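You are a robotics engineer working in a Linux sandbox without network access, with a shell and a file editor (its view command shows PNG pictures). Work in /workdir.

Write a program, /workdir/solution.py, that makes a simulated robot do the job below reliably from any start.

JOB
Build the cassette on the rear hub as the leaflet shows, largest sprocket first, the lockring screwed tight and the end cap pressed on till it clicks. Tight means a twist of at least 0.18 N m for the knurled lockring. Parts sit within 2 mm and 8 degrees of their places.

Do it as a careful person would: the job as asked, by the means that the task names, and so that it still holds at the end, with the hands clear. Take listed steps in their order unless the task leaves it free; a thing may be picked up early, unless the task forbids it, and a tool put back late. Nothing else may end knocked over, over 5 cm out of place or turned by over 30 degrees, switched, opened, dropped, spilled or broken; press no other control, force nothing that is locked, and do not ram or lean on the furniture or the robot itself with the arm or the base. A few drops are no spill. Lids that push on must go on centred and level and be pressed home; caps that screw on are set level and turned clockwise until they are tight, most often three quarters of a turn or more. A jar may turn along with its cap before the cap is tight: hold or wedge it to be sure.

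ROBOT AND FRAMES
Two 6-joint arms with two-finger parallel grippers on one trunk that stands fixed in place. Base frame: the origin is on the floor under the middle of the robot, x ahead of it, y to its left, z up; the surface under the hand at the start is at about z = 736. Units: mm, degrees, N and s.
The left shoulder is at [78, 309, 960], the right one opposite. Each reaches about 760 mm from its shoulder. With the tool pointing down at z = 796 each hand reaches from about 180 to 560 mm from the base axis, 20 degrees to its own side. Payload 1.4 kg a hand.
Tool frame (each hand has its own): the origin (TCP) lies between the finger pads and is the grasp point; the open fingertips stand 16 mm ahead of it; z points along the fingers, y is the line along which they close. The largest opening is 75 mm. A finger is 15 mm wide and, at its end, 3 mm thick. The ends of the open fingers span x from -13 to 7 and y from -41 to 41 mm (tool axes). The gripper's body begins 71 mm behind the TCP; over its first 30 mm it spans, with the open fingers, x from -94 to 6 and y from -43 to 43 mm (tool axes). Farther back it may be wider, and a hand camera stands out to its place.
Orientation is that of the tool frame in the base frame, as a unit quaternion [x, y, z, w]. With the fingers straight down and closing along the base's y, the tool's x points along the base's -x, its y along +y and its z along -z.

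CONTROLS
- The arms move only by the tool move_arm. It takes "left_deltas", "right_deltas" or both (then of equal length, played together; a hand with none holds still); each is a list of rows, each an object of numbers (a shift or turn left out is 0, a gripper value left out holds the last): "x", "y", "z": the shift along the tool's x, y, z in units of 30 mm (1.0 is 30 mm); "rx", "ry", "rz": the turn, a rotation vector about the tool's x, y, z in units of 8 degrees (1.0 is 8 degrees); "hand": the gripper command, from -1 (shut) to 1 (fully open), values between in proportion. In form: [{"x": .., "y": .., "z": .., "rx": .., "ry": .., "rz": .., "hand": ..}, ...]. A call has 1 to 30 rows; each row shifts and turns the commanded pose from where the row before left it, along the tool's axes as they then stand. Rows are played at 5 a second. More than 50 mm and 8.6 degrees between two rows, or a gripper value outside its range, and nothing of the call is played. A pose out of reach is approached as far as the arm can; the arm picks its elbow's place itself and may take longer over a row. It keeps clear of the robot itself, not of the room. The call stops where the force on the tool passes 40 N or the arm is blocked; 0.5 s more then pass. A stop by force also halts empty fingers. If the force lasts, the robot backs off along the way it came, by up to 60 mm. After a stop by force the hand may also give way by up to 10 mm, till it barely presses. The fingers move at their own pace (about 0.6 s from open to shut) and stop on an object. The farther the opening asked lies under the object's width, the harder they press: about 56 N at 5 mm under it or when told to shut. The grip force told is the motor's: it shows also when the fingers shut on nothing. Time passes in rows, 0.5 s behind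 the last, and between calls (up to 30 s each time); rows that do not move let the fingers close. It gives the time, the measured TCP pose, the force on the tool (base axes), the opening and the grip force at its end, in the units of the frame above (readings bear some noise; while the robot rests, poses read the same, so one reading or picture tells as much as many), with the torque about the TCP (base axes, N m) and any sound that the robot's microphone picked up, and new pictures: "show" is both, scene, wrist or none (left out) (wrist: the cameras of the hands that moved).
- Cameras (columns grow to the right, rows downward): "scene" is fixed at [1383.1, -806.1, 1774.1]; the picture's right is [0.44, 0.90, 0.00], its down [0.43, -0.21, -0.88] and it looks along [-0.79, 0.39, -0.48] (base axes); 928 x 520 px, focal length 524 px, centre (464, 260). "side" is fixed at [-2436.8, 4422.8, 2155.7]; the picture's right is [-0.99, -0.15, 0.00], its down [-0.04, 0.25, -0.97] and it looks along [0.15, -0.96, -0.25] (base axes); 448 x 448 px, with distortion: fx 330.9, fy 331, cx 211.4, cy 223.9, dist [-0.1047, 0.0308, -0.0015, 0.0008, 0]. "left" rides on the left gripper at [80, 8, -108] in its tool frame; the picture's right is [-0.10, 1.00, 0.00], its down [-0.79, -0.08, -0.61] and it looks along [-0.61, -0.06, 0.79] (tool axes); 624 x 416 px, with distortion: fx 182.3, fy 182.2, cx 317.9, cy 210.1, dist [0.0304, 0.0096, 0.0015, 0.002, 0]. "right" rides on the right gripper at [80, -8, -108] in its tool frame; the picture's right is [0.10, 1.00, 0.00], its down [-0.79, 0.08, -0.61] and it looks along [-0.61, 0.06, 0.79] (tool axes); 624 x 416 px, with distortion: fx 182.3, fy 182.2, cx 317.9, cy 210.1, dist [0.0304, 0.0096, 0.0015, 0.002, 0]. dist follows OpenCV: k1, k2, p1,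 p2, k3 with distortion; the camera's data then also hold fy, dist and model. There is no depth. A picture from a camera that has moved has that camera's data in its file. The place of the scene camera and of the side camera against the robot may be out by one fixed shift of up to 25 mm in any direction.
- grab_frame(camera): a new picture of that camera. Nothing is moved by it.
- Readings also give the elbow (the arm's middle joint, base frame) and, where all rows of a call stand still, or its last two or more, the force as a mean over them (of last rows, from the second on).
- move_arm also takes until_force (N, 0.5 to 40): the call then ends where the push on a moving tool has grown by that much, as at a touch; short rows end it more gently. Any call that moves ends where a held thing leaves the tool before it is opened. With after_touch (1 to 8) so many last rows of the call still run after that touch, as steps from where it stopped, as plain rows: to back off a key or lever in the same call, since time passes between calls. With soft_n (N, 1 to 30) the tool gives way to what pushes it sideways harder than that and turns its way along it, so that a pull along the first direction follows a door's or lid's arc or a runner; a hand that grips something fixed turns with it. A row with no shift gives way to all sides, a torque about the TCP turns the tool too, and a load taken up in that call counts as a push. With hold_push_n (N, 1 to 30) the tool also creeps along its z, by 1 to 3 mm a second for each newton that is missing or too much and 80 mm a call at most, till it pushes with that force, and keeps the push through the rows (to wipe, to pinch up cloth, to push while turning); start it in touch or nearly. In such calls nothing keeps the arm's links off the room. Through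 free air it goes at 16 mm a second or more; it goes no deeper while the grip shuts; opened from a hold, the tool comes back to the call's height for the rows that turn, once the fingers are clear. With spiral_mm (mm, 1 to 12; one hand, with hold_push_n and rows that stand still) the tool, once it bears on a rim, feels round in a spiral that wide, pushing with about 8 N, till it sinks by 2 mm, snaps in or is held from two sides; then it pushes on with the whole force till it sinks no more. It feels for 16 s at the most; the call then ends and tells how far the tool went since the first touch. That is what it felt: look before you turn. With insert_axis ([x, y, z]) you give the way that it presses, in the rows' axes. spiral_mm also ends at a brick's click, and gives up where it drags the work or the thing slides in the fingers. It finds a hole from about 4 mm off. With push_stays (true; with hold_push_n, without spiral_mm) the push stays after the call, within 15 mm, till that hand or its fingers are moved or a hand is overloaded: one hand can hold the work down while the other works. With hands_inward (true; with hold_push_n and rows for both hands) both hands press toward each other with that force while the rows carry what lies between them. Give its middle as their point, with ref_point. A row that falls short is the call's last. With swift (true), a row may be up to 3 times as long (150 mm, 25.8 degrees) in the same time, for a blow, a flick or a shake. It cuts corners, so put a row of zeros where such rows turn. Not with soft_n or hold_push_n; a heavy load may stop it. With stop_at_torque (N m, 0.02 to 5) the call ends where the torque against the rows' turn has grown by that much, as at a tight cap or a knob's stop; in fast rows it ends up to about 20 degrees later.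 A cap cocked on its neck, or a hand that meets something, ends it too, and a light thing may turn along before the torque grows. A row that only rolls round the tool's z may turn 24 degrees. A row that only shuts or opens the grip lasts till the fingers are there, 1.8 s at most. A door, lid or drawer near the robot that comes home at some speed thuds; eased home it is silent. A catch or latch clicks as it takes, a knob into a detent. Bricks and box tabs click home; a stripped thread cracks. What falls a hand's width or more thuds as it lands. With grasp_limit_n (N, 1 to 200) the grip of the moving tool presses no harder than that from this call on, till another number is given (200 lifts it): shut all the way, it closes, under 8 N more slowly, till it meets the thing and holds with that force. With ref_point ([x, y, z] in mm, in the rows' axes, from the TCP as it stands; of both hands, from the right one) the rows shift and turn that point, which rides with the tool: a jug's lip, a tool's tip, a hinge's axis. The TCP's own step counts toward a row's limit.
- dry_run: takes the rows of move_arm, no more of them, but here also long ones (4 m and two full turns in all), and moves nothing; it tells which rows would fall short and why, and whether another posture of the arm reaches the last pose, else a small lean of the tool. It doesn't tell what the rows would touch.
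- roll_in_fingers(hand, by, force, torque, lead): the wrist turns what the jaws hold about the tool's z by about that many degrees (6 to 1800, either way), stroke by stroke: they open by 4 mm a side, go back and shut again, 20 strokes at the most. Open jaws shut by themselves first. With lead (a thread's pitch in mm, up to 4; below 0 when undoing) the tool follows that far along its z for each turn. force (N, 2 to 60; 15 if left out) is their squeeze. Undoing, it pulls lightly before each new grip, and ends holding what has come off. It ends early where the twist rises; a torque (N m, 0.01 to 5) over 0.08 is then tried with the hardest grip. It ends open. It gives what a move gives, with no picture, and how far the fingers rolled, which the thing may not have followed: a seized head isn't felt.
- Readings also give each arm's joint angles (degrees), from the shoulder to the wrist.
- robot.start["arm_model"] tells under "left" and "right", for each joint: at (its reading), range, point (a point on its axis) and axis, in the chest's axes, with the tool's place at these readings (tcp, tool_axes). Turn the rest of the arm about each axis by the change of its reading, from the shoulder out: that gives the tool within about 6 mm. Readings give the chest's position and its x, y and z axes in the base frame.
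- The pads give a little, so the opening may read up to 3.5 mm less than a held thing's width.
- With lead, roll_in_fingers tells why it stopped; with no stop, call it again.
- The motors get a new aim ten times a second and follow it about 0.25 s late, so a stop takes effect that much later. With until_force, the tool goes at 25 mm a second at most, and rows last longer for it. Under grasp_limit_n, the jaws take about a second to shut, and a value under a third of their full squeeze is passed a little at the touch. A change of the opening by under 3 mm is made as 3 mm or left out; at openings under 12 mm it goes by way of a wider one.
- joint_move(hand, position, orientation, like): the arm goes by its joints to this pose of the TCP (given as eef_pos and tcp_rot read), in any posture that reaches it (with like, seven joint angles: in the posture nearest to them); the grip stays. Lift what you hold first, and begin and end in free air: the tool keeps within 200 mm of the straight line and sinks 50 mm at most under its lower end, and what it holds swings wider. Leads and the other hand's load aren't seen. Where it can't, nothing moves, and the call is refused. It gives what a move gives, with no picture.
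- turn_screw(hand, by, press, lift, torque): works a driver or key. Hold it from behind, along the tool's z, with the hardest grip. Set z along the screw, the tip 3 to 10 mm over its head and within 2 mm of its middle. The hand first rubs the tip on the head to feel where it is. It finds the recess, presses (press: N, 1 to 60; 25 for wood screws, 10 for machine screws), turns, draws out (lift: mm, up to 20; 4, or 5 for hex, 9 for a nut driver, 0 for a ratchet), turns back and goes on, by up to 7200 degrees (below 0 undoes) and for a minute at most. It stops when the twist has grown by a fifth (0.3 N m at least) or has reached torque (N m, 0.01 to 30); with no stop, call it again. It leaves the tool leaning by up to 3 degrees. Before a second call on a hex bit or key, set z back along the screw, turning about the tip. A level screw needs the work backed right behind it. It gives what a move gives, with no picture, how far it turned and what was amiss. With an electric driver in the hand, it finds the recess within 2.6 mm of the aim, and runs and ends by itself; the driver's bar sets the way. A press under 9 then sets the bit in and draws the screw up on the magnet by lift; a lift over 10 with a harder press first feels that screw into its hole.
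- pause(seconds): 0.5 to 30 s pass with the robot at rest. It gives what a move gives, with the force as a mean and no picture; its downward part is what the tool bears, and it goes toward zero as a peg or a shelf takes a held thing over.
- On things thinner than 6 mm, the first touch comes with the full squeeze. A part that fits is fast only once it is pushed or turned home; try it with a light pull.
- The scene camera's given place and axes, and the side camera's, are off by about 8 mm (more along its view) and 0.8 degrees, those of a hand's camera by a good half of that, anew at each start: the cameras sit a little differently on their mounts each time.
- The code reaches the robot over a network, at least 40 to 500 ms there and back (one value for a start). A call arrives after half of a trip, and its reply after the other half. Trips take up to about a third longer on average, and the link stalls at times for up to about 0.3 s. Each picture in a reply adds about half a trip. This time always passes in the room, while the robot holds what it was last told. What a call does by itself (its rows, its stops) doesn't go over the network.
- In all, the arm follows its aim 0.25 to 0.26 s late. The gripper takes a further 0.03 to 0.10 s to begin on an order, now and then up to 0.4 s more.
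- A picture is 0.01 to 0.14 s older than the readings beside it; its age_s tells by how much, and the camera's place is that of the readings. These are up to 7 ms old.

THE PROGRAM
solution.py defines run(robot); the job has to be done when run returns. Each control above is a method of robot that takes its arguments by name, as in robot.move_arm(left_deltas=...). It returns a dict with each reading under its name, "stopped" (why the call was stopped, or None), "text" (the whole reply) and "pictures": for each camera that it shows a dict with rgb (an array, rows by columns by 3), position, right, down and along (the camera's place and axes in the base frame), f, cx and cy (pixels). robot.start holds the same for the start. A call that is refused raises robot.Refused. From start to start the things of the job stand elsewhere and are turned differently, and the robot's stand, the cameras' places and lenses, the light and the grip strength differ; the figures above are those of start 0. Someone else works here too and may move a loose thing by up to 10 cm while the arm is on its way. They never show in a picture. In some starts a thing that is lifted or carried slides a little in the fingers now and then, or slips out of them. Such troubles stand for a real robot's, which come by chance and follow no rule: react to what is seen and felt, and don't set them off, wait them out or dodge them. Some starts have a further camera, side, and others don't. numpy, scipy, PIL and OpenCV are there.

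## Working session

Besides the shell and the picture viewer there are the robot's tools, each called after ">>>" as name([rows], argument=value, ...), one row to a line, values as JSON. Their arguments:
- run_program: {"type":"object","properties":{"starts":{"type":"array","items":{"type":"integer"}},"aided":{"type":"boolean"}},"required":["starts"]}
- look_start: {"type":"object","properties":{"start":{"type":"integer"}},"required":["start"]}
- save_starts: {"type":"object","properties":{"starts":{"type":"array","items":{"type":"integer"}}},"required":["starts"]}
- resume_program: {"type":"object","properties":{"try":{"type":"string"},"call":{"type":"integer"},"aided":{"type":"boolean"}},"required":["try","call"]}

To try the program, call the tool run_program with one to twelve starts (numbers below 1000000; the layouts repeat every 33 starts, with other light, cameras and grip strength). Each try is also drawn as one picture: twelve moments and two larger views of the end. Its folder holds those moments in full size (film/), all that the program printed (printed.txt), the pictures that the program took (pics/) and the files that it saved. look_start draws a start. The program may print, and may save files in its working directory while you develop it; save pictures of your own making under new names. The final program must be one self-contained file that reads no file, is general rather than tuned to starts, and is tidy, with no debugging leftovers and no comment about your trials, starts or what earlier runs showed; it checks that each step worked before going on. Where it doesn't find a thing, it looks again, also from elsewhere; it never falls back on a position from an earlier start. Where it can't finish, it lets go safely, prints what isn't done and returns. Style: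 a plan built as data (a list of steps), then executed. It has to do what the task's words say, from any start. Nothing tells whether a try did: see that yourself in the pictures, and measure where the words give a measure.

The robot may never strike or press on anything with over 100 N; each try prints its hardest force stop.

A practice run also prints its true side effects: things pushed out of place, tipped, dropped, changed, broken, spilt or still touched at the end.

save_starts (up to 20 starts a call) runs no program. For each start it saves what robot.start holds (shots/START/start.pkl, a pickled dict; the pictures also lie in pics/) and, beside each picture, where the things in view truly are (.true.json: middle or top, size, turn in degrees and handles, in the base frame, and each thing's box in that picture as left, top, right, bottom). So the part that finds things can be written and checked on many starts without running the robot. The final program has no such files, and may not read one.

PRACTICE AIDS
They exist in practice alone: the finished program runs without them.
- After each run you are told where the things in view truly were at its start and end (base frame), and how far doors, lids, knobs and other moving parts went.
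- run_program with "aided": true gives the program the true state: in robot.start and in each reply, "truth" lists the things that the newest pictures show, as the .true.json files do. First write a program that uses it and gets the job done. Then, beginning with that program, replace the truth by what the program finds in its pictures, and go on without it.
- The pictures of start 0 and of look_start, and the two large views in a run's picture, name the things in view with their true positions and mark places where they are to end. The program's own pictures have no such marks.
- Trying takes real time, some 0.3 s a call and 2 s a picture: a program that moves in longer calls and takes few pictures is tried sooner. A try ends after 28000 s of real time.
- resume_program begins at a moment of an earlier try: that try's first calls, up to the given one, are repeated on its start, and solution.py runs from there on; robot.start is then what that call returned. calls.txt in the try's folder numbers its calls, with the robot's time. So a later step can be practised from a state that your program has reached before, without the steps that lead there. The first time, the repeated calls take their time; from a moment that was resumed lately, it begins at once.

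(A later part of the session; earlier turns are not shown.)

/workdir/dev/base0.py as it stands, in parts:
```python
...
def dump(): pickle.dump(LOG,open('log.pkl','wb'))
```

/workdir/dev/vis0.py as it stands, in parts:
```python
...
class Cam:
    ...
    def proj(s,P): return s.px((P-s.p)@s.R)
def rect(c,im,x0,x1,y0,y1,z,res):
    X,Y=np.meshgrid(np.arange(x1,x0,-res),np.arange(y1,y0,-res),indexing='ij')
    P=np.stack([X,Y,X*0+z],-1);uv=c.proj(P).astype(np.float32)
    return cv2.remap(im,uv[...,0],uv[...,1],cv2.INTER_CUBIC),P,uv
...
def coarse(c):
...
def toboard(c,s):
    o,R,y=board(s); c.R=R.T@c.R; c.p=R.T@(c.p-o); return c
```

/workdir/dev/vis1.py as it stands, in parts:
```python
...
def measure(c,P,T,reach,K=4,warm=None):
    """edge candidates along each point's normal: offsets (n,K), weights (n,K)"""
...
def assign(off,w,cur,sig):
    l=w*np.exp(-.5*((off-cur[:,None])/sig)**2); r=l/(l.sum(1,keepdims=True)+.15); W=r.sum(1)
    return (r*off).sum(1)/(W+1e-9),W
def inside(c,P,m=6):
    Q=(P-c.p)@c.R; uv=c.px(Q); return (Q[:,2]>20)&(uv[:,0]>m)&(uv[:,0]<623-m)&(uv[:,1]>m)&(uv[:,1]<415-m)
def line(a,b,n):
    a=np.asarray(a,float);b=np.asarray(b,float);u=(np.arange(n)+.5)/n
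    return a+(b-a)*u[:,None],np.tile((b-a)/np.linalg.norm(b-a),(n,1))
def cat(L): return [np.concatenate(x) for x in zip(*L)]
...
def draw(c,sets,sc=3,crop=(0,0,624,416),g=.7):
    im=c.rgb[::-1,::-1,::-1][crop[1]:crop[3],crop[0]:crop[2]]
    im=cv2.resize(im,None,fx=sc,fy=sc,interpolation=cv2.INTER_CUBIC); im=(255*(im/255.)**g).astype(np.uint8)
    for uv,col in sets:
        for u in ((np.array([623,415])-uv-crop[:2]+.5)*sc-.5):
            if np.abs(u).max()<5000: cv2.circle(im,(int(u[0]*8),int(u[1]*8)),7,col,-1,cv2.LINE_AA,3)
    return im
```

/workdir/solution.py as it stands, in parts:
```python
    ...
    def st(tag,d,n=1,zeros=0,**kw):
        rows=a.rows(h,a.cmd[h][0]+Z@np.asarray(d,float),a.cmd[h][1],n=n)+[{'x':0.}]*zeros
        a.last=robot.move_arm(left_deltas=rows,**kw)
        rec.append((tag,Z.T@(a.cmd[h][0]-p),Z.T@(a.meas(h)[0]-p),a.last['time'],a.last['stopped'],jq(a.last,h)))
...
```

View /workdir/v/a.png

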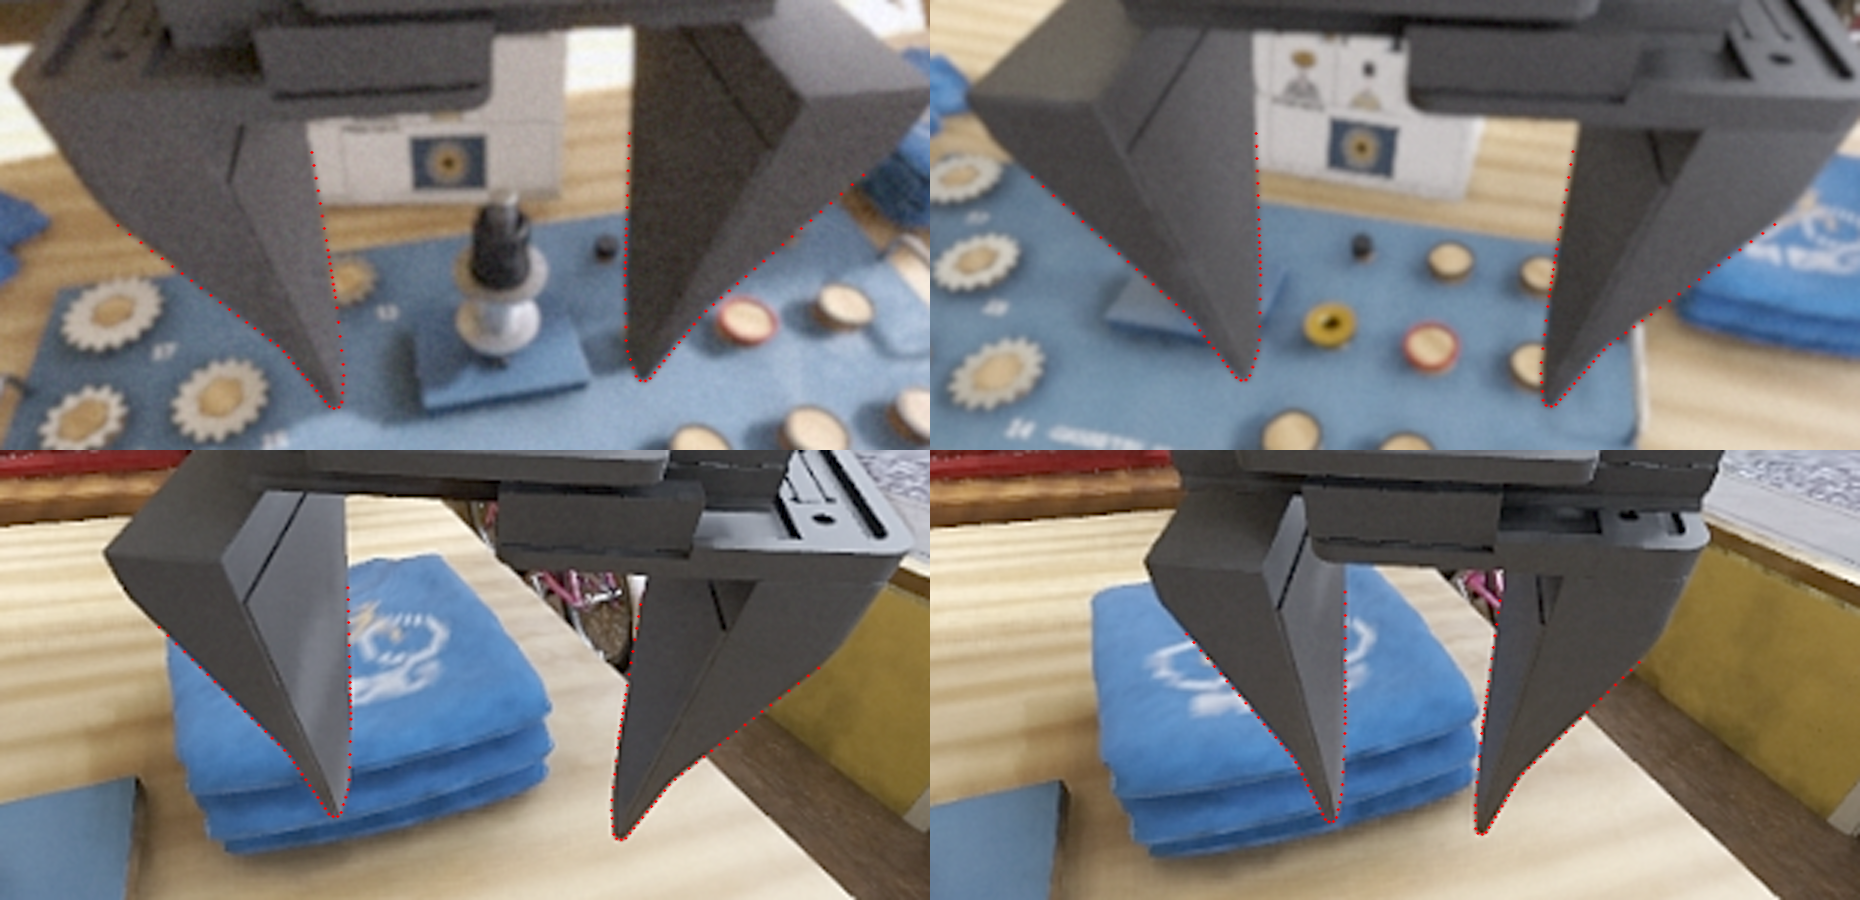

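```bash
cd /workdir/dev && cat > cals.py <<'E'
from vis1 import *
import sys,json
D=dict(bx0=-160,bx1=140,by=350,post_r=19,sp_r=20.5,sp_in=17.6,sp_t=2.8,th_t=4.5,spb_r=16.5,spb_z=14.5,sb_r=14.7,sb_z=14,st_z=12,st_x=42,st_y=60,
 tip=0,root=-5.5,tw=1.,rw=1.8,s_t=1.8,lk_r=19.5,lk_top=21,lk_bot=15,lk_in=8,cap_r=10.5,cap_top=21.7,cap_bot=8,
 ax_r=7,ax_top=162.5,core_r=15,core_top=141,core_in=12.3,rib_r=17,rib_top=140,rib_w=14,rib_a=0,col_r=20,col_top=102,fl_r=30,fl_top=97,fl_bot=94,f2_r=28,f2_top=44,f2_bot=41,hx=0,hy=0,cx=0,cy=0,ff=0,bore=15.5,notch=17.5,nw=16,na=0)
YAW={'17':-59,'16':-82,'15':-105,'14':-128,'13':-151,'12':-174,'11':163}
for n in YAW: D['y'+n]=YAW[n]
if os.path.exists('D.json'): D.update(json.load(open('D.json')))
def arc(c,r,z,a0,a1,n):
    a=np.radians(a0+(a1-a0)*(np.arange(n)+.5)/n)
    return np.c_[c[0]+r*np.cos(a),c[1]+r*np.sin(a),np.full(n,z)],np.c_[-np.sin(a),np.cos(a),0*a]
def pol(c,r,a,z): return np.array([c[0]+r*np.cos(np.radians(a)),c[1]+r*np.sin(np.radians(a)),z])
def bearing(c,eye): return np.degrees(np.arctan2(eye[1]-c[1],eye[0]-c[0]))
def sides(c,r,z0,z1,eye,n):
    b=bearing(c,eye); k=np.degrees(np.arccos(min(1,r/np.hypot(*(eye[:2]-c)))))
    return cat([line(pol(c,r,b+s*k,z0),pol(c,r,b+s*k,z1),n) for s in (1,-1)])
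def model(D,eye):
    E=[];S=[]
    def add(tag,pt): E.append((*pt,np.full(len(pt[0]),tag,dtype='U8')))
    cs=[(D['bx0'],-D['by'],0),(D['bx1'],-D['by'],0),(D['bx1'],D['by'],0),(D['bx0'],D['by'],0)]
    for i in range(4): add('board',line(cs[i],cs[(i+1)%4],(25,60)[i%2]))
    for n,c in PARTS.items():
        c=np.array(c,float); b=bearing(c,eye)
        if n in YAW:
            N=int(n); ro=12.7/(2*np.sin(np.pi/N))+1.5+D['tip']; ri=ro+D['root']; a=np.radians(D['y'+n]+360/N*np.arange(N))
            for s in (1,-1):
                A_=np.c_[np.cos(a+s*D['tw']/ro),np.sin(a+s*D['tw']/ro)]*ro; k=s*(np.pi/N-D['rw']/ri); B=np.c_[np.cos(a+k),np.sin(a+k)]*ri
                for u in (.3,.6):
                    add('teeth',(np.c_[c+A_+(B-A_)*u,np.full(N,12+D['s_t'])],np.c_[B-A_,0*a]/6))
            add('tips',(np.c_[c+ro*np.c_[np.cos(a),np.sin(a)],np.full(N,12+D['s_t'])],np.c_[-np.sin(a),np.cos(a),0*a]))
            S+=[(c,ri-1,12,13.7)]
        elif n=='lock':
            add(n,arc(c,D['lk_r'],D['lk_top'],b+90,b+270,14));add(n,arc(c,D['lk_r'],D['lk_bot'],b-70,b+70,12));add(n,arc(c,D['lk_in'],D['lk_top'],0,360,12));S+=[(c,D['lk_r'],D['lk_bot'],D['lk_top'])]
        elif n=='cap':
            add(n,arc(c,D['cap_r'],D['cap_top'],b+90,b+270,8));add(n,arc(c,D['cap_r'],D['cap_bot'],b-70,b+70,8));add(n,sides(c,D['cap_r'],10,20,eye,4));S+=[(c,D['cap_r'],0,D['cap_top'])]
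        else:
            t=12+D['th_t' if n=='thick' else 'sp_t']
            add('spacer',arc(c,D['sp_r'],t,b+85,b+275,16));add('spacer',arc(c,D['sp_r'],12,b-70,b+70,12));add('boss',arc(c,D['spb_r'],D['spb_z'],b+60,b+300,16))
            add('post',arc(c,D['post_r'],0,b-50,b+50,6));S+=[(c,D['sp_r'],12,13.)]
    c=np.array([D['hx'],D['hy']],float);b=bearing(c,eye)
    cs=[(c[0]+sx*D['st_x'],c[1]+sy*D['st_y'],D['st_z']) for sx,sy in((-1,-1),(1,-1),(1,1),(-1,1))]
    for i in range(4): add('stand',line(cs[i],cs[(i+1)%4],12))
    add('axle',sides(c,D['ax_r'],143,161,eye,10));add('axtop',arc(c,D['ax_r']-.7,D['ax_top'],*((b+110,b+250) if eye[2]>162 else (b-60,b+60)),8));S+=[(c,D['ax_r'],130,D['ax_top']-.6)]
    add('core',arc(c,D['core_r'],D['core_top'],b+110,b+250,16));S+=[(c,D['core_r'],100,D['core_top'])]
    add('corein',arc(c,D['core_in'],D['core_top'],0,360,30))
    # outline of the ribbed body
    aa=(D['rib_a']+np.arange(6)[:,None]*60+np.linspace(-1,1,9)*D['rib_w']).ravel(); Q=np.array([pol(c,D['rib_r'],a,0) for a in aa])
    ang=(np.degrees(np.arctan2(eye[1]-Q[:,1],eye[0]-Q[:,0]))-b+180)%360-180
    for k in (ang.argmin(),ang.argmax()): add('ribs',line(Q[k]+[0,0,106],Q[k]+[0,0,138],16))
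    S+=[(c,D['rib_r']-1.2,100,D['rib_top'])]
    add('collar',arc(c,D['col_r'],D['fl_top'],b-70,b+70,20));add('collar',arc(c,D['col_r'],D['col_top'],b+85,b+275,30));S+=[(c,D['col_r'],D['fl_top'],D['col_top'])]
    for f in('fl','f2'):
        add(f,arc(c,D[f+'_r'],D[f+'_top'],0,360,60));add(f,arc(c,D[f+'_r'],D[f+'_bot'],b-60,b+60,16));S+=[(c,D[f+'_r'],D[f+'_bot'],D[f+'_top'])]
    S+=[(c,16,12,94)]
    return (*cat(E),S)
def hidden(P,eye,S):
    d=P-eye;h=np.zeros(len(P),bool);dz=np.where(abs(d[:,2])<1e-6,1e-6,d[:,2])
    for c,r,z0,z1 in S:
        ta,tb=(z0+.1-eye[2])/dz,(z1-.1-eye[2])/dz; t0=np.maximum(np.minimum(ta,tb),0);t1=np.minimum(np.maximum(ta,tb),1-1.5/np.linalg.norm(d,axis=1))
        o=eye[:2]-c;t=np.clip(-(d[:,:2]@o)/(d[:,:2]**2).sum(1),t0,t1)
        h|=(t0<t1)&(np.linalg.norm(o+d[:,:2]*t[:,None],axis=1)<r-.1)
    t=(12-eye[2])/dz;Q=eye+d*t[:,None]; h|=(P[:,2]<10)&(abs(Q[:,0])<44)&(abs(Q[:,1])<62)
    return h
def gmask(c,P):
    uv=np.array([623,415])-c.proj(P); x,y=uv.T
    return (y<250)&(abs(x-305)<75+(250-y)*.9)&~((abs(x-307)<30)&(y>150))
def visible(c,P,S): return inside(c,P)&~hidden(P,c.p,S)&~gmask(c,P)
def fitpose(c,D,reach,sigs):
    P,T,tag,S=model(D,c.p); v=visible(c,P,S); P,T=P[v],T[v]
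    uv,n,off,w=measure(c,P,T,reach)
    for sig in sigs:
        cur=((c.proj(P)-uv)*n).sum(1); r,W=assign(off,w,cur,sig); p0,R0=c.p,c.R;J=[]
        for e in np.eye(6)*.01: c.p=p0+e[:3];c.R=rv(e[3:])@R0;J.append((((c.proj(P)-uv)*n).sum(1)-cur)/.01)
        J=np.array(J).T;d=np.linalg.solve(J.T@(J*W[:,None])+np.eye(6)*.1,J.T@(W*(r-cur)));c.p=p0+d[:3];c.R=rv(d[3:])@R0
    return W.mean()
def show(c,D,sc,crop=(0,0,624,416)):
    P,T,tag,S=model(D,c.p); return draw(c,[(c.proj(P[visible(c,P,S)]),(0,0,255))],sc,crop)
if __name__=='__main__':
    views=[];rng=np.random.default_rng(0)
    for s in (31,27):
        for i,e in enumerate(pickle.load(open(f'../runs/005_start{s}/log.pkl','rb'))):
            if e['tag'] in('fing','grip'): continue
            c=toboard(Cam(e['pic']),s);p0,R0=c.p,c.R; Z=rv([0,0,az(e['cam'],e['read'][e['cam']+'_eef_pos'])])
            if e['tag']=='over': coarse(c)
            else: c.p=p0+Z@dp;c.R=R0@dR
            p1,R1=c.p,c.R;best=(0,)
            for k in range(7):
                c.p=p1+(k>0)*rng.normal(0,3,3);c.R=rv((k>0)*rng.normal(0,.8,3))@R1
                fitpose(c,D,14,[7,6,5,5,4,4,3,3]);fitpose(c,D,8,[3,3,2,2,1.5,1.5]);q=fitpose(c,D,4,[1.5,1,1,.7])
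                if q>best[0]: best=(q,c.p,c.R)
            q,c.p,c.R=best; dp=Z.T@(c.p-p0);dR=R0.T@c.R
            print(s,i,e['tag'],'%.2f'%q,dp.round(1),vec(dR).round(1),end=' | ' if i%2 else '\n');c.tag=e['tag'];c.s=s;c.i=i;views.append(c)
    pickle.dump([(c.s,c.i,c.p,c.R) for c in views],open('views.pkl','wb'))
    ims=[show(views[k],D,2,(100,150,560,416)) for k in (2,4,14,25,33,35)]
    cv2.imwrite('../v/a.png',np.vstack([np.hstack(ims[i:i+2]) for i in (0,2,4)]))
E
time python3 cals.py
```

```text
31 0 over 0.71 [-8.3 -1.2 -4.1] [-1.5  0.7 -1. ]
31 1 side 0.68 [-6.5 -1.2  1.1] [-0.6  1.  -0.8] | 31 2 obl 0.74 [-3.3  1.4 -1.1] [-0.7  0.7 -1. ]
31 3 far 0.71 [-6.2  0.1 -0.8] [-1.   1.  -0.9] | 31 4 side 0.70 [-1.2  0.7 -0.9] [-0.5  0.2 -1.1]
31 5 obl 0.75 [-2.8  0.8  1.3] [-0.2  0.6 -1. ] | 31 6 far 0.70 [-6.9 -1.8 -2.1] [-1.2  0.9 -0.9]
31 7 side 0.64 [-4.6  0.8 -0.4] [-0.6  0.7 -1. ] | 31 8 obl 0.75 [ 1.1  0.2 -1.2] [-0.2  0.  -1.1]
31 9 far 0.69 [-6.9 -1.3 -3.5] [-1.4  0.9 -1. ] | 31 10 side 0.65 [-3.7 -1.  -1.3] [-0.8  0.6 -0.9]
31 11 obl 0.74 [ 0.9  0.7 -3.6] [-0.3 -0.2 -1.3] | 31 12 far 0.71 [-6.  -1.6 -4.4] [-1.4  0.9 -1. ]
31 13 16 0.62 [-1.2 -2.2  4.1] [-0.4  0.9 -0.8] | 31 14 16 0.70 [-0.  -0.2  2. ] [-0.6  0.4 -1.6]
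31 15 11 0.63 [-1.4  0.   3.8] [-0.2  0.6 -1.3] | 31 16 11 0.57 [ 3.7 -4.1  4.2] [ 1.4  1.5 -0.3]
31 17 12 0.75 [-0.4 -1.6  3.4] [-0.3  0.5 -1.5] | 31 18 12 0.78 [-0.3 -0.1  1.4] [-0.8  0.7 -1.6]
31 19 15 0.73 [-0.6 -0.8  2.8] [-0.3  0.6 -1.4] | 31 20 15 0.74 [-0.1 -0.   1.3] [-0.6  0.5 -1.4]
31 21 17 0.80 [-0.1  1.4  1.7] [-0.4  0.6 -1.7] | 31 22 14 0.78 [0.1 0.8 3.3] [ 0.4  0.4 -1.5]
31 29 over 0.75 [-14.6   1.2  -4.8] [-0.3 -0.3 -0.1] | 31 30 side 0.61 [-10.9  -4.4  -5.6] [-0.1  0.   0.3]
31 31 side 0.61 [-11.3  -3.4  -5.1] [ 0.4 -0.4  0.5] | 31 32 side 0.67 [-11.2   0.2  -5.4] [ 0.2 -0.  -0.1]
31 33 side 0.61 [-11.6   2.9  -8.7] [-0.5 -0.1 -0.1] | 31 34 s3 0.54 [-6.5  8.2  1.7] [ 0.8 -2.4 -1.2]
31 35 s3 0.60 [-5.8  5.2  4.1] [ 0.4 -0.3 -0.8] | 31 36 s2 0.67 [-6.6  4.  -0.5] [-0.1  0.2 -0.3]
31 37 s2 0.59 [-4.6  5.9  1.2] [ 0.2 -0.5 -1.6] | 31 38 thick 0.71 [-6.8  4.  -0.3] [ 0.2 -0.3 -0.2]
31 39 thick 0.74 [-6.3  4.7  2.7] [ 0.1  0.1 -0.2] | 31 40 s4 0.79 [-7.9  3.2  0.3] [ 0.   0.3 -0.1]
31 41 s4 0.79 [-7.   2.9  3.3] [0.1 0.3 0. ] | 31 42 lock 0.64 [-4.9  5.2 -0.7] [ 0.2 -0.1 -0.2]
31 43 cap 0.74 [-7.4  4.5 -1.9] [-0.4  0.5 -0.3] | 27 0 over 0.69 [-5.5 -4.2  1.4] [-0.8  0.5  0.8]
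27 1 side 0.62 [-2.7 -2.7  2.7] [-0.3  0.4  0.5] | 27 2 obl 0.67 [-1.5 -3.8  4.1] [0.1 0.3 0.7]
27 3 far 0.67 [-3.6 -2.   1.8] [-0.4  0.4  0.6] | 27 4 side 0.62 [ 0.5 -1.6  2. ] [-0.1  0.   0.3]
27 5 obl 0.70 [ 0.  -1.5  3.7] [-0.   0.   0.6] | 27 6 far 0.70 [-2.8 -2.8  1.4] [-0.6  0.4  0.6]
27 7 side 0.64 [-1.8 -1.8  2.3] [-0.4  0.4  0.7] | 27 8 obl 0.68 [ 0.9 -1.2  3.4] [-0.1 -0.   0.6]
27 9 far 0.67 [-3.6 -2.  -0.8] [-1.3  0.4  0.8] | 27 10 side 0.67 [ 0.9 -0.8  1.1] [-0.6 -0.2  0.6]
27 11 obl 0.70 [ 3.4 -0.1 -2.3] [-0.8 -0.7  0.5] | 27 12 far 0.67 [-2.8 -2.3 -2.3] [-1.5  0.6  0.6]
27 13 16 0.47 [-6.3  1.  -5.4] [-3.   1.8  1.1] | 27 14 16 0.40 [-2.5 -1.4 -2.1] [-2.7  0.1  1.2]
27 15 11 0.47 [ 1.9  2.3 -0.6] [-1.8 -0.5  0.8] | 27 16 11 0.53 [ 6.7 -4.7  4.9] [1.1 1.1 1.4]
27 17 12 0.68 [ 2.6 -2.3  5.2] [-0.4  0.3  0.2] | 27 18 12 0.76 [ 2.3 -2.   3.2] [-0.8  0.5  0. ]
27 19 15 0.66 [ 2.7 -0.2  4.5] [-0.4  0.4  0.2] | 27 20 15 0.72 [ 3.  -0.4  3. ] [-0.7  0.2  0.1]
27 21 17 0.77 [ 2.6 -1.7  3.9] [-0.7  0.3  0.1] | 27 22 17 0.84 [ 0.3 -3.2 -0.1] [-2.2  1.3  0.6]
27 23 14 0.73 [2.9 1.6 4.2] [-0.1  0.1  0.1] | 27 24 13 0.71 [2.5 1.8 4.1] [-0.3 -0.1 -0. ]
27 31 over 0.73 [-5.4 -7.8 -9.6] [-0.2  1.7 -1.1] | 27 32 side 0.59 [  1.   -6.6 -12.3] [-1.4  2.  -0.7]
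27 33 obl 0.71 [ 4.2 -6.4 -7.9] [ 0.2  2.  -0.9] | 27 34 far 0.70 [ -0.   -7.2 -10.5] [-0.8  1.9 -0.8]
27 35 side 0.58 [ -1.3  -9.  -11.2] [-0.3  1.5 -0.2] | 27 36 obl 0.73 [ 1.1 -8.3 -7.4] [ 0.3  2.  -1.2]
27 37 far 0.69 [ -2.8  -7.1 -10.8] [-0.5  1.9 -0.8] | 27 38 side 0.61 [ -2.3 -10.9  -8.5] [ 0.2  2.2 -1.1]
27 39 obl 0.75 [ 2.9 -9.3 -8.4] [ 0.5  2.6 -1.5] | 27 40 far 0.68 [ -5.7  -8.4 -10.4] [-0.3  1.6 -1. ]
27 41 side 0.59 [ -5.6  -9.7 -11.4] [-0.  2. -1.] | 27 42 obl 0.73 [ -0.6  -9.1 -11.3] [ 0.   2.9 -1.5]
27 43 far 0.65 [ -8.2  -6.5 -11.2] [-0.5  1.7 -1.5] | 27 44 s3 0.49 [-9.9 -1.8  0.8] [ 0.9  0.2 -3. ]
27 45 s3 0.58 [-1.2 -5.9 -2.7] [ 0.6  1.8 -1.4] | 27 46 s2 0.62 [-3.6 -9.1 -3.9] [ 0.4  2.3 -1.4]
27 47 s2 0.55 [-0.6 -5.4 -6.8] [ 0.6  0.7 -1.5] | 27 48 thick 0.71 [-2.9 -8.9 -3.5] [ 0.4  2.5 -1.1]
27 49 thick 0.73 [-3.1 -8.2 -3.4] [ 0.5  2.1 -0.9] | 27 50 s4 0.81 [-1.3 -8.2 -2.9] [ 0.2  2.4 -0.9]
27 51 s4 0.78 [-1.9 -7.7 -3.4] [ 0.1  2.4 -0.8] | 27 52 lock 0.67 [-4.2 -8.9 -4. ] [ 0.6  2.  -1.4]
27 53 cap 0.71 [-4.2 -9.6 -4.9] [-0.1  2.5 -1.2] | 
real	0m20.468s
user	0m20.276s
sys	0m0.385s
```

View /workdir/v/a.png

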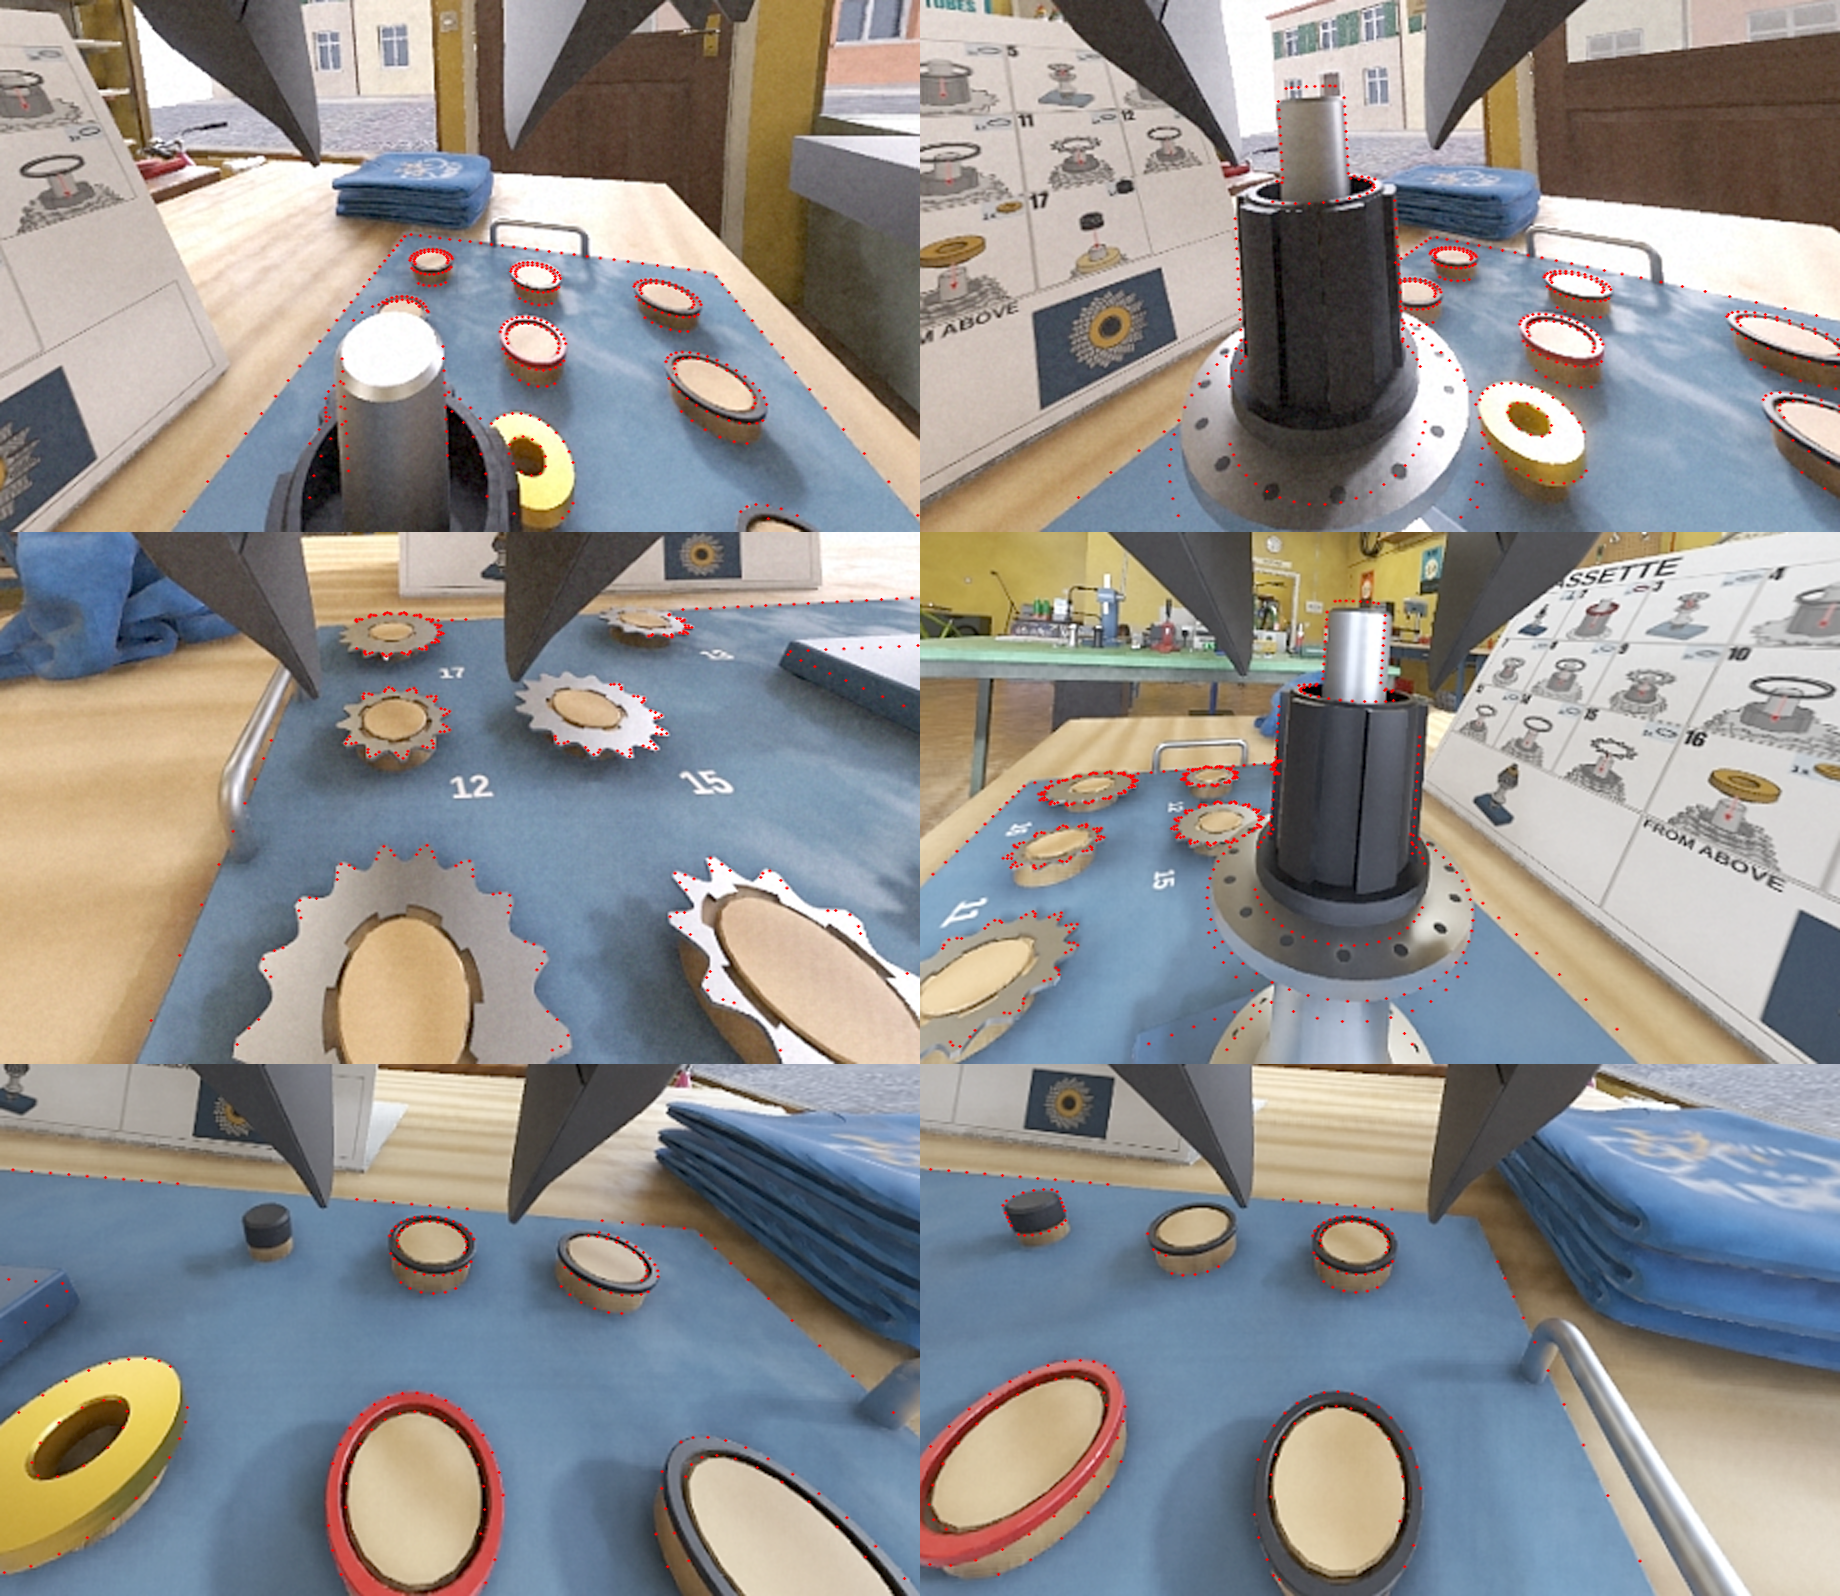

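```bash
cd /workdir/dev && python3 - <<'E'
s=open('cals.py').read()
s=s.replace("""            S+=[(c,ri-1,12,13.7)]
""","""            S+=[(c,ri-1,12,13.7)]
            if np.linalg.norm(eye-np.r_[c,13])<125:
              zt=12+D['s_t']
              for k in range(6):
                a0=D['y'+n]+D['na']+60*k
                add('notch',arc(c,D['notch'],zt,a0-10,a0+10,3)); add('bore',arc(c,D['bore'],zt,a0+21,a0+39,3))
                for s in(1,-1): add('nside',line(pol(c,16.2,a0+s*D['nw'],zt),pol(c,17,a0+s*D['nw'],zt),1))
""")
s=s.replace("sides(c,D['ax_r'],143,161,eye,10)","sides(c,D['ax_r'],146,161,eye,10)").replace("Q[k]+[0,0,106],Q[k]+[0,0,138]","Q[k]+[0,0,112],Q[k]+[0,0,141]")
open('cals.py','w').write(s)
E
cat > ba.py <<'E'
from cals import *
if not os.path.exists('D.json'): D.update(st_z=16,core_top=144,rib_top=143,col_top=108,fl_top=104,fl_bot=101,fl_r=29,col_r=19,ax_r=6.5,f2_top=50,f2_bot=47)
logs={s:pickle.load(open(f'../runs/005_start{s}/log.pkl','rb')) for s in (31,27)};views=[]
for s,i,p,R in pickle.load(open('views.pkl','rb')):
    e=logs[s][i]
    if e['tag'] in('16','11','s3','s2'): continue
    c=Cam(e['pic']);c.p,c.R,c.tag,c.s,c.i=p,R,e['tag'],s,i;c.c0=c.c.copy();c.f0=c.f.copy();views.append(c)
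keys=[k for k in D if k not in('sp_in','sb_r','sb_z','rib_top')];K=len(keys)
def intr(c,D): c.c=c.c0+[D['cx'],D['cy']];c.f=c.f0+D['ff']
for it,sig in enumerate(eval(sys.argv[1])):
    H=np.eye(K)*3;b=np.zeros(K);back=[];st={}
    for c in views:
        intr(c,D);P,T,tag,S=model(D,c.p);v=visible(c,P,S);uv,n,off,w=measure(c,P[v],T[v],max(2,2.5*sig));r,W=assign(off,w,np.zeros(v.sum()),sig)
        J=[]
        for k in keys:
            D2=dict(D);D2[k]+=.01;intr(c,D2);J.append(((c.proj(model(D2,c.p)[0][v])-uv)*n).sum(1)/.01)
        intr(c,D);J=np.clip(np.array(J).T,-20,20);p0,R0=c.p,c.R;Jc=[]
        for e in np.eye(6)*.01: c.p=p0+e[:3];c.R=rv(e[3:])@R0;Jc.append(((c.proj(P[v])-uv)*n).sum(1)/.01)
        c.p,c.R=p0,R0;Jc=np.array(Jc).T;Ai=np.linalg.inv(Jc.T@(Jc*W[:,None])+np.eye(6)*.01);B=Jc.T@(J*W[:,None]);bc=Jc.T@(W*r)
        H+=J.T@(J*W[:,None])-B.T@Ai@B;b+=J.T@(W*r)-B.T@Ai@bc;back.append((Ai,B,bc))
        for t in set(tag[v]): m=tag[v]==t;st[t]=st.get(t,0)+np.array([m.sum(),W[m].sum(),(W*r*r)[m].sum()])
    d=np.linalg.solve(H,b)
    for k,x in zip(keys,d): D[k]+=x
    for c,(Ai,B,bc) in zip(views,back): x=Ai@(bc-B@d);c.p=c.p+x[:3];c.R=rv(x[3:])@c.R
print(' '.join(f'{t}:{a[1]/a[0]:.2f}/{np.sqrt(a[2]/a[1]):.2f}' for t,a in st.items()))
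print(' '.join(f'{k}={D[k]:.2f}' for k in keys)); json.dump(D,open('D.json','w'))
pickle.dump([(c.s,c.i,c.p,c.R) for c in views],open('views.pkl','wb'))
g=lambda s,i:[c for c in views if (c.s,c.i)==(s,i)][0]
ims=[show(g(31,3),D,4,(240,276,390,416)),show(g(31,0),D,4,(240,276,390,416)),show(g(31,5),D,4,(240,276,390,416)),show(g(31,31),D,4,(245,176,395,316)),show(g(31,31),D,4,(245,276,395,416)),show(g(31,20),D,4,(235,276,385,416))]
cv2.imwrite('../v/a.png',np.vstack([np.hstack(ims[i:i+3]) for i in (0,3)]))
E
time python3 ba.py "[4,4,3,3,2,2,1.5,1,1,.7,.7]"
```

```text
axle:0.81/0.41 teeth:0.82/0.34 stand:0.69/0.49 post:0.83/0.31 spacer:0.76/0.49 core:0.60/0.60 lock:0.80/0.44 boss:0.80/0.41 axtop:0.78/0.42 board:0.84/0.29 cap:0.83/0.37 tips:0.79/0.42 corein:0.73/0.53 collar:0.43/0.80 fl:0.64/0.51 ribs:0.77/0.56 f2:0.78/0.56 notch:0.86/0.22 nside:0.86/0.20 bore:0.78/0.53
bx0=-159.59 bx1=139.15 by=349.11 post_r=18.59 sp_r=17.26 sp_t=1.59 th_t=4.75 spb_r=16.63 spb_z=14.04 st_z=20.08 st_x=41.20 st_y=58.89 tip=0.40 root=-4.70 tw=1.27 rw=1.88 s_t=1.77 lk_r=19.44 lk_top=21.15 lk_bot=13.60 lk_in=8.10 cap_r=10.22 cap_top=20.38 cap_bot=8.44 ax_r=7.64 ax_top=162.54 core_r=14.96 core_top=142.75 core_in=13.08 rib_r=17.38 rib_w=20.69 rib_a=1.11 col_r=18.08 col_top=114.59 fl_r=29.03 fl_top=103.50 fl_bot=100.78 f2_r=27.98 f2_top=50.79 f2_bot=50.68 hx=-0.10 hy=0.09 cx=0.04 cy=1.16 ff=0.27 bore=14.38 notch=17.50 nw=16.67 na=-0.14 y17=-59.00 y16=-82.02 y15=-104.98 y14=-128.00 y13=-151.00 y12=-173.99 y11=162.95
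real	2m3.590s
user	3m15.794s
sys	0m0.229s
```

View /workdir/v/a.png

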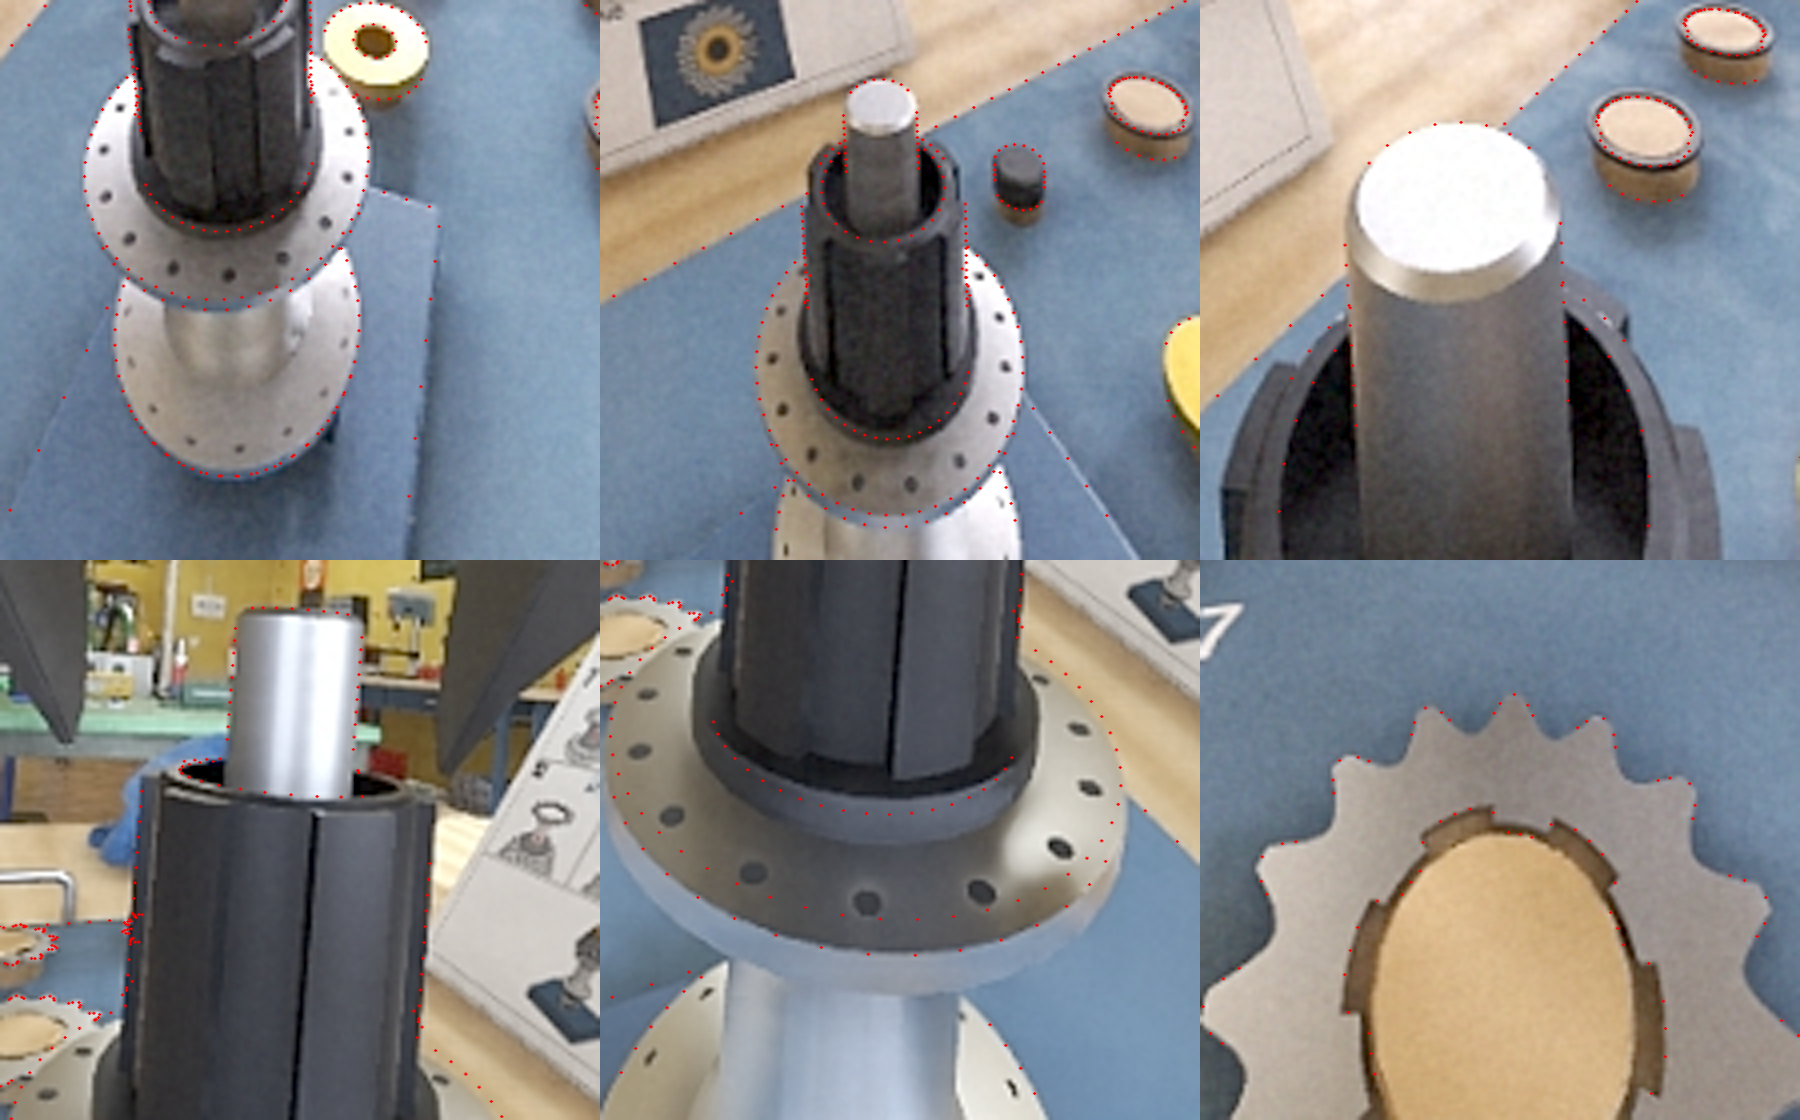

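```bash
cd /workdir/dev && export OMP_NUM_THREADS=1 OPENBLAS_NUM_THREADS=1 && python3 - <<'E'
import json
D=json.load(open('D.json'))
D.update(bx0=-160,bx1=140,by=350,post_r=18.8,sp_r=20.5,sp_t=3,th_t=4.5,st_z=20,st_x=41.6,st_y=59.6,ax_r=7.5,core_top=142.5,rib_r=17,rib_w=14,rib_a=0,col_r=20,col_top=106,fl_r=29,fl_top=101,fl_bot=97,f2_top=52,f2_bot=48,bore=15.5,cy=0,cx=0,ff=0)
json.dump(D,open('D.json','w'))
E
sed -i "s/('sp_in','sb_r','sb_z','rib_top')\]/('sp_in','sb_r','sb_z','rib_top','rib_w','rib_a') and k[0]!='y']/" ba.py
python3 cals.py >/dev/null; time python3 ba.py "[1,1,1,.8,.7,.6,.5,.5]"
cat > t3.py <<'E'
from cals import *
logs={s:pickle.load(open(f'../runs/005_start{s}/log.pkl','rb')) for s in (31,27)};V={}
for s,i,p,R in pickle.load(open('views.pkl','rb')):
    e=logs[s][i];c=Cam(e['pic']);c.p,c.R=p,R;c.c+=[D['cx'],D['cy']];c.f+=D['ff'];V[s,i]=c
def top(c,ctr,z,rs,g=.5):
    I,P,_=rect(c,c.rgb,ctr[0]-22.5,ctr[0]+22.5,ctr[1]-22.5,ctr[1]+22.5,z,.075); I=(255*(I[:600,:600,::-1]/255.)**g).astype(np.uint8).copy()
    for r in rs:
        for a in range(0,360,5): cv2.circle(I,(int(8*(300-r*np.sin(np.radians(a))/.075)),int(8*(300-r*np.cos(np.radians(a))/.075))),8 if a%30 else 16,(0,0,255),-1,cv2.LINE_AA,3)
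    return I
ims=[top(V[31,5],(0,0),141.5,(15,17)),top(V[27,39],(0,0),141.5,(15,17)),top(V[31,31],(0,0),D['col_top'],(15,17,20)),top(V[31,20],PARTS['15'],13.8,(15.5,17.5),1),top(V[31,38],PARTS['thick'],16.5,(17.5,20.5),1),top(V[31,41],PARTS['s4'],15,(17.5,20.5),.6)]
cv2.imwrite('../v/b.png',np.vstack([np.hstack(ims[i:i+3]) for i in (0,3)]))
E
python3 t3.py
```

```text
collar:0.64/0.42 spacer:0.63/0.43 stand:0.67/0.45 axtop:0.76/0.32 ribs:0.74/0.42 cap:0.81/0.29 fl:0.72/0.32 post:0.84/0.24 tips:0.76/0.34 boss:0.81/0.29 core:0.49/0.59 lock:0.76/0.37 f2:0.76/0.29 axle:0.76/0.36 teeth:0.79/0.30 board:0.83/0.24 corein:0.66/0.39 nside:0.85/0.21 bore:0.84/0.22 notch:0.85/0.20
bx0=-159.47 bx1=138.99 by=348.85 post_r=19.07 sp_r=20.51 sp_t=1.76 th_t=4.41 spb_r=15.80 spb_z=14.31 st_z=19.75 st_x=41.26 st_y=59.17 tip=0.38 root=-2.85 tw=1.30 rw=3.39 s_t=1.72 lk_r=19.38 lk_top=20.91 lk_bot=13.03 lk_in=8.37 cap_r=10.28 cap_top=20.28 cap_bot=8.20 ax_r=7.49 ax_top=162.44 core_r=14.81 core_top=143.07 core_in=12.81 rib_r=17.09 col_r=19.35 col_top=109.11 fl_r=29.02 fl_top=102.87 fl_bot=99.82 f2_r=28.10 f2_top=51.83 f2_bot=51.52 hx=-0.03 hy=0.02 cx=0.08 cy=-0.58 ff=-0.14 bore=15.48 notch=17.49 nw=16.66 na=-0.14
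real	1m18.822s
user	1m18.578s
sys	0m0.212s
```

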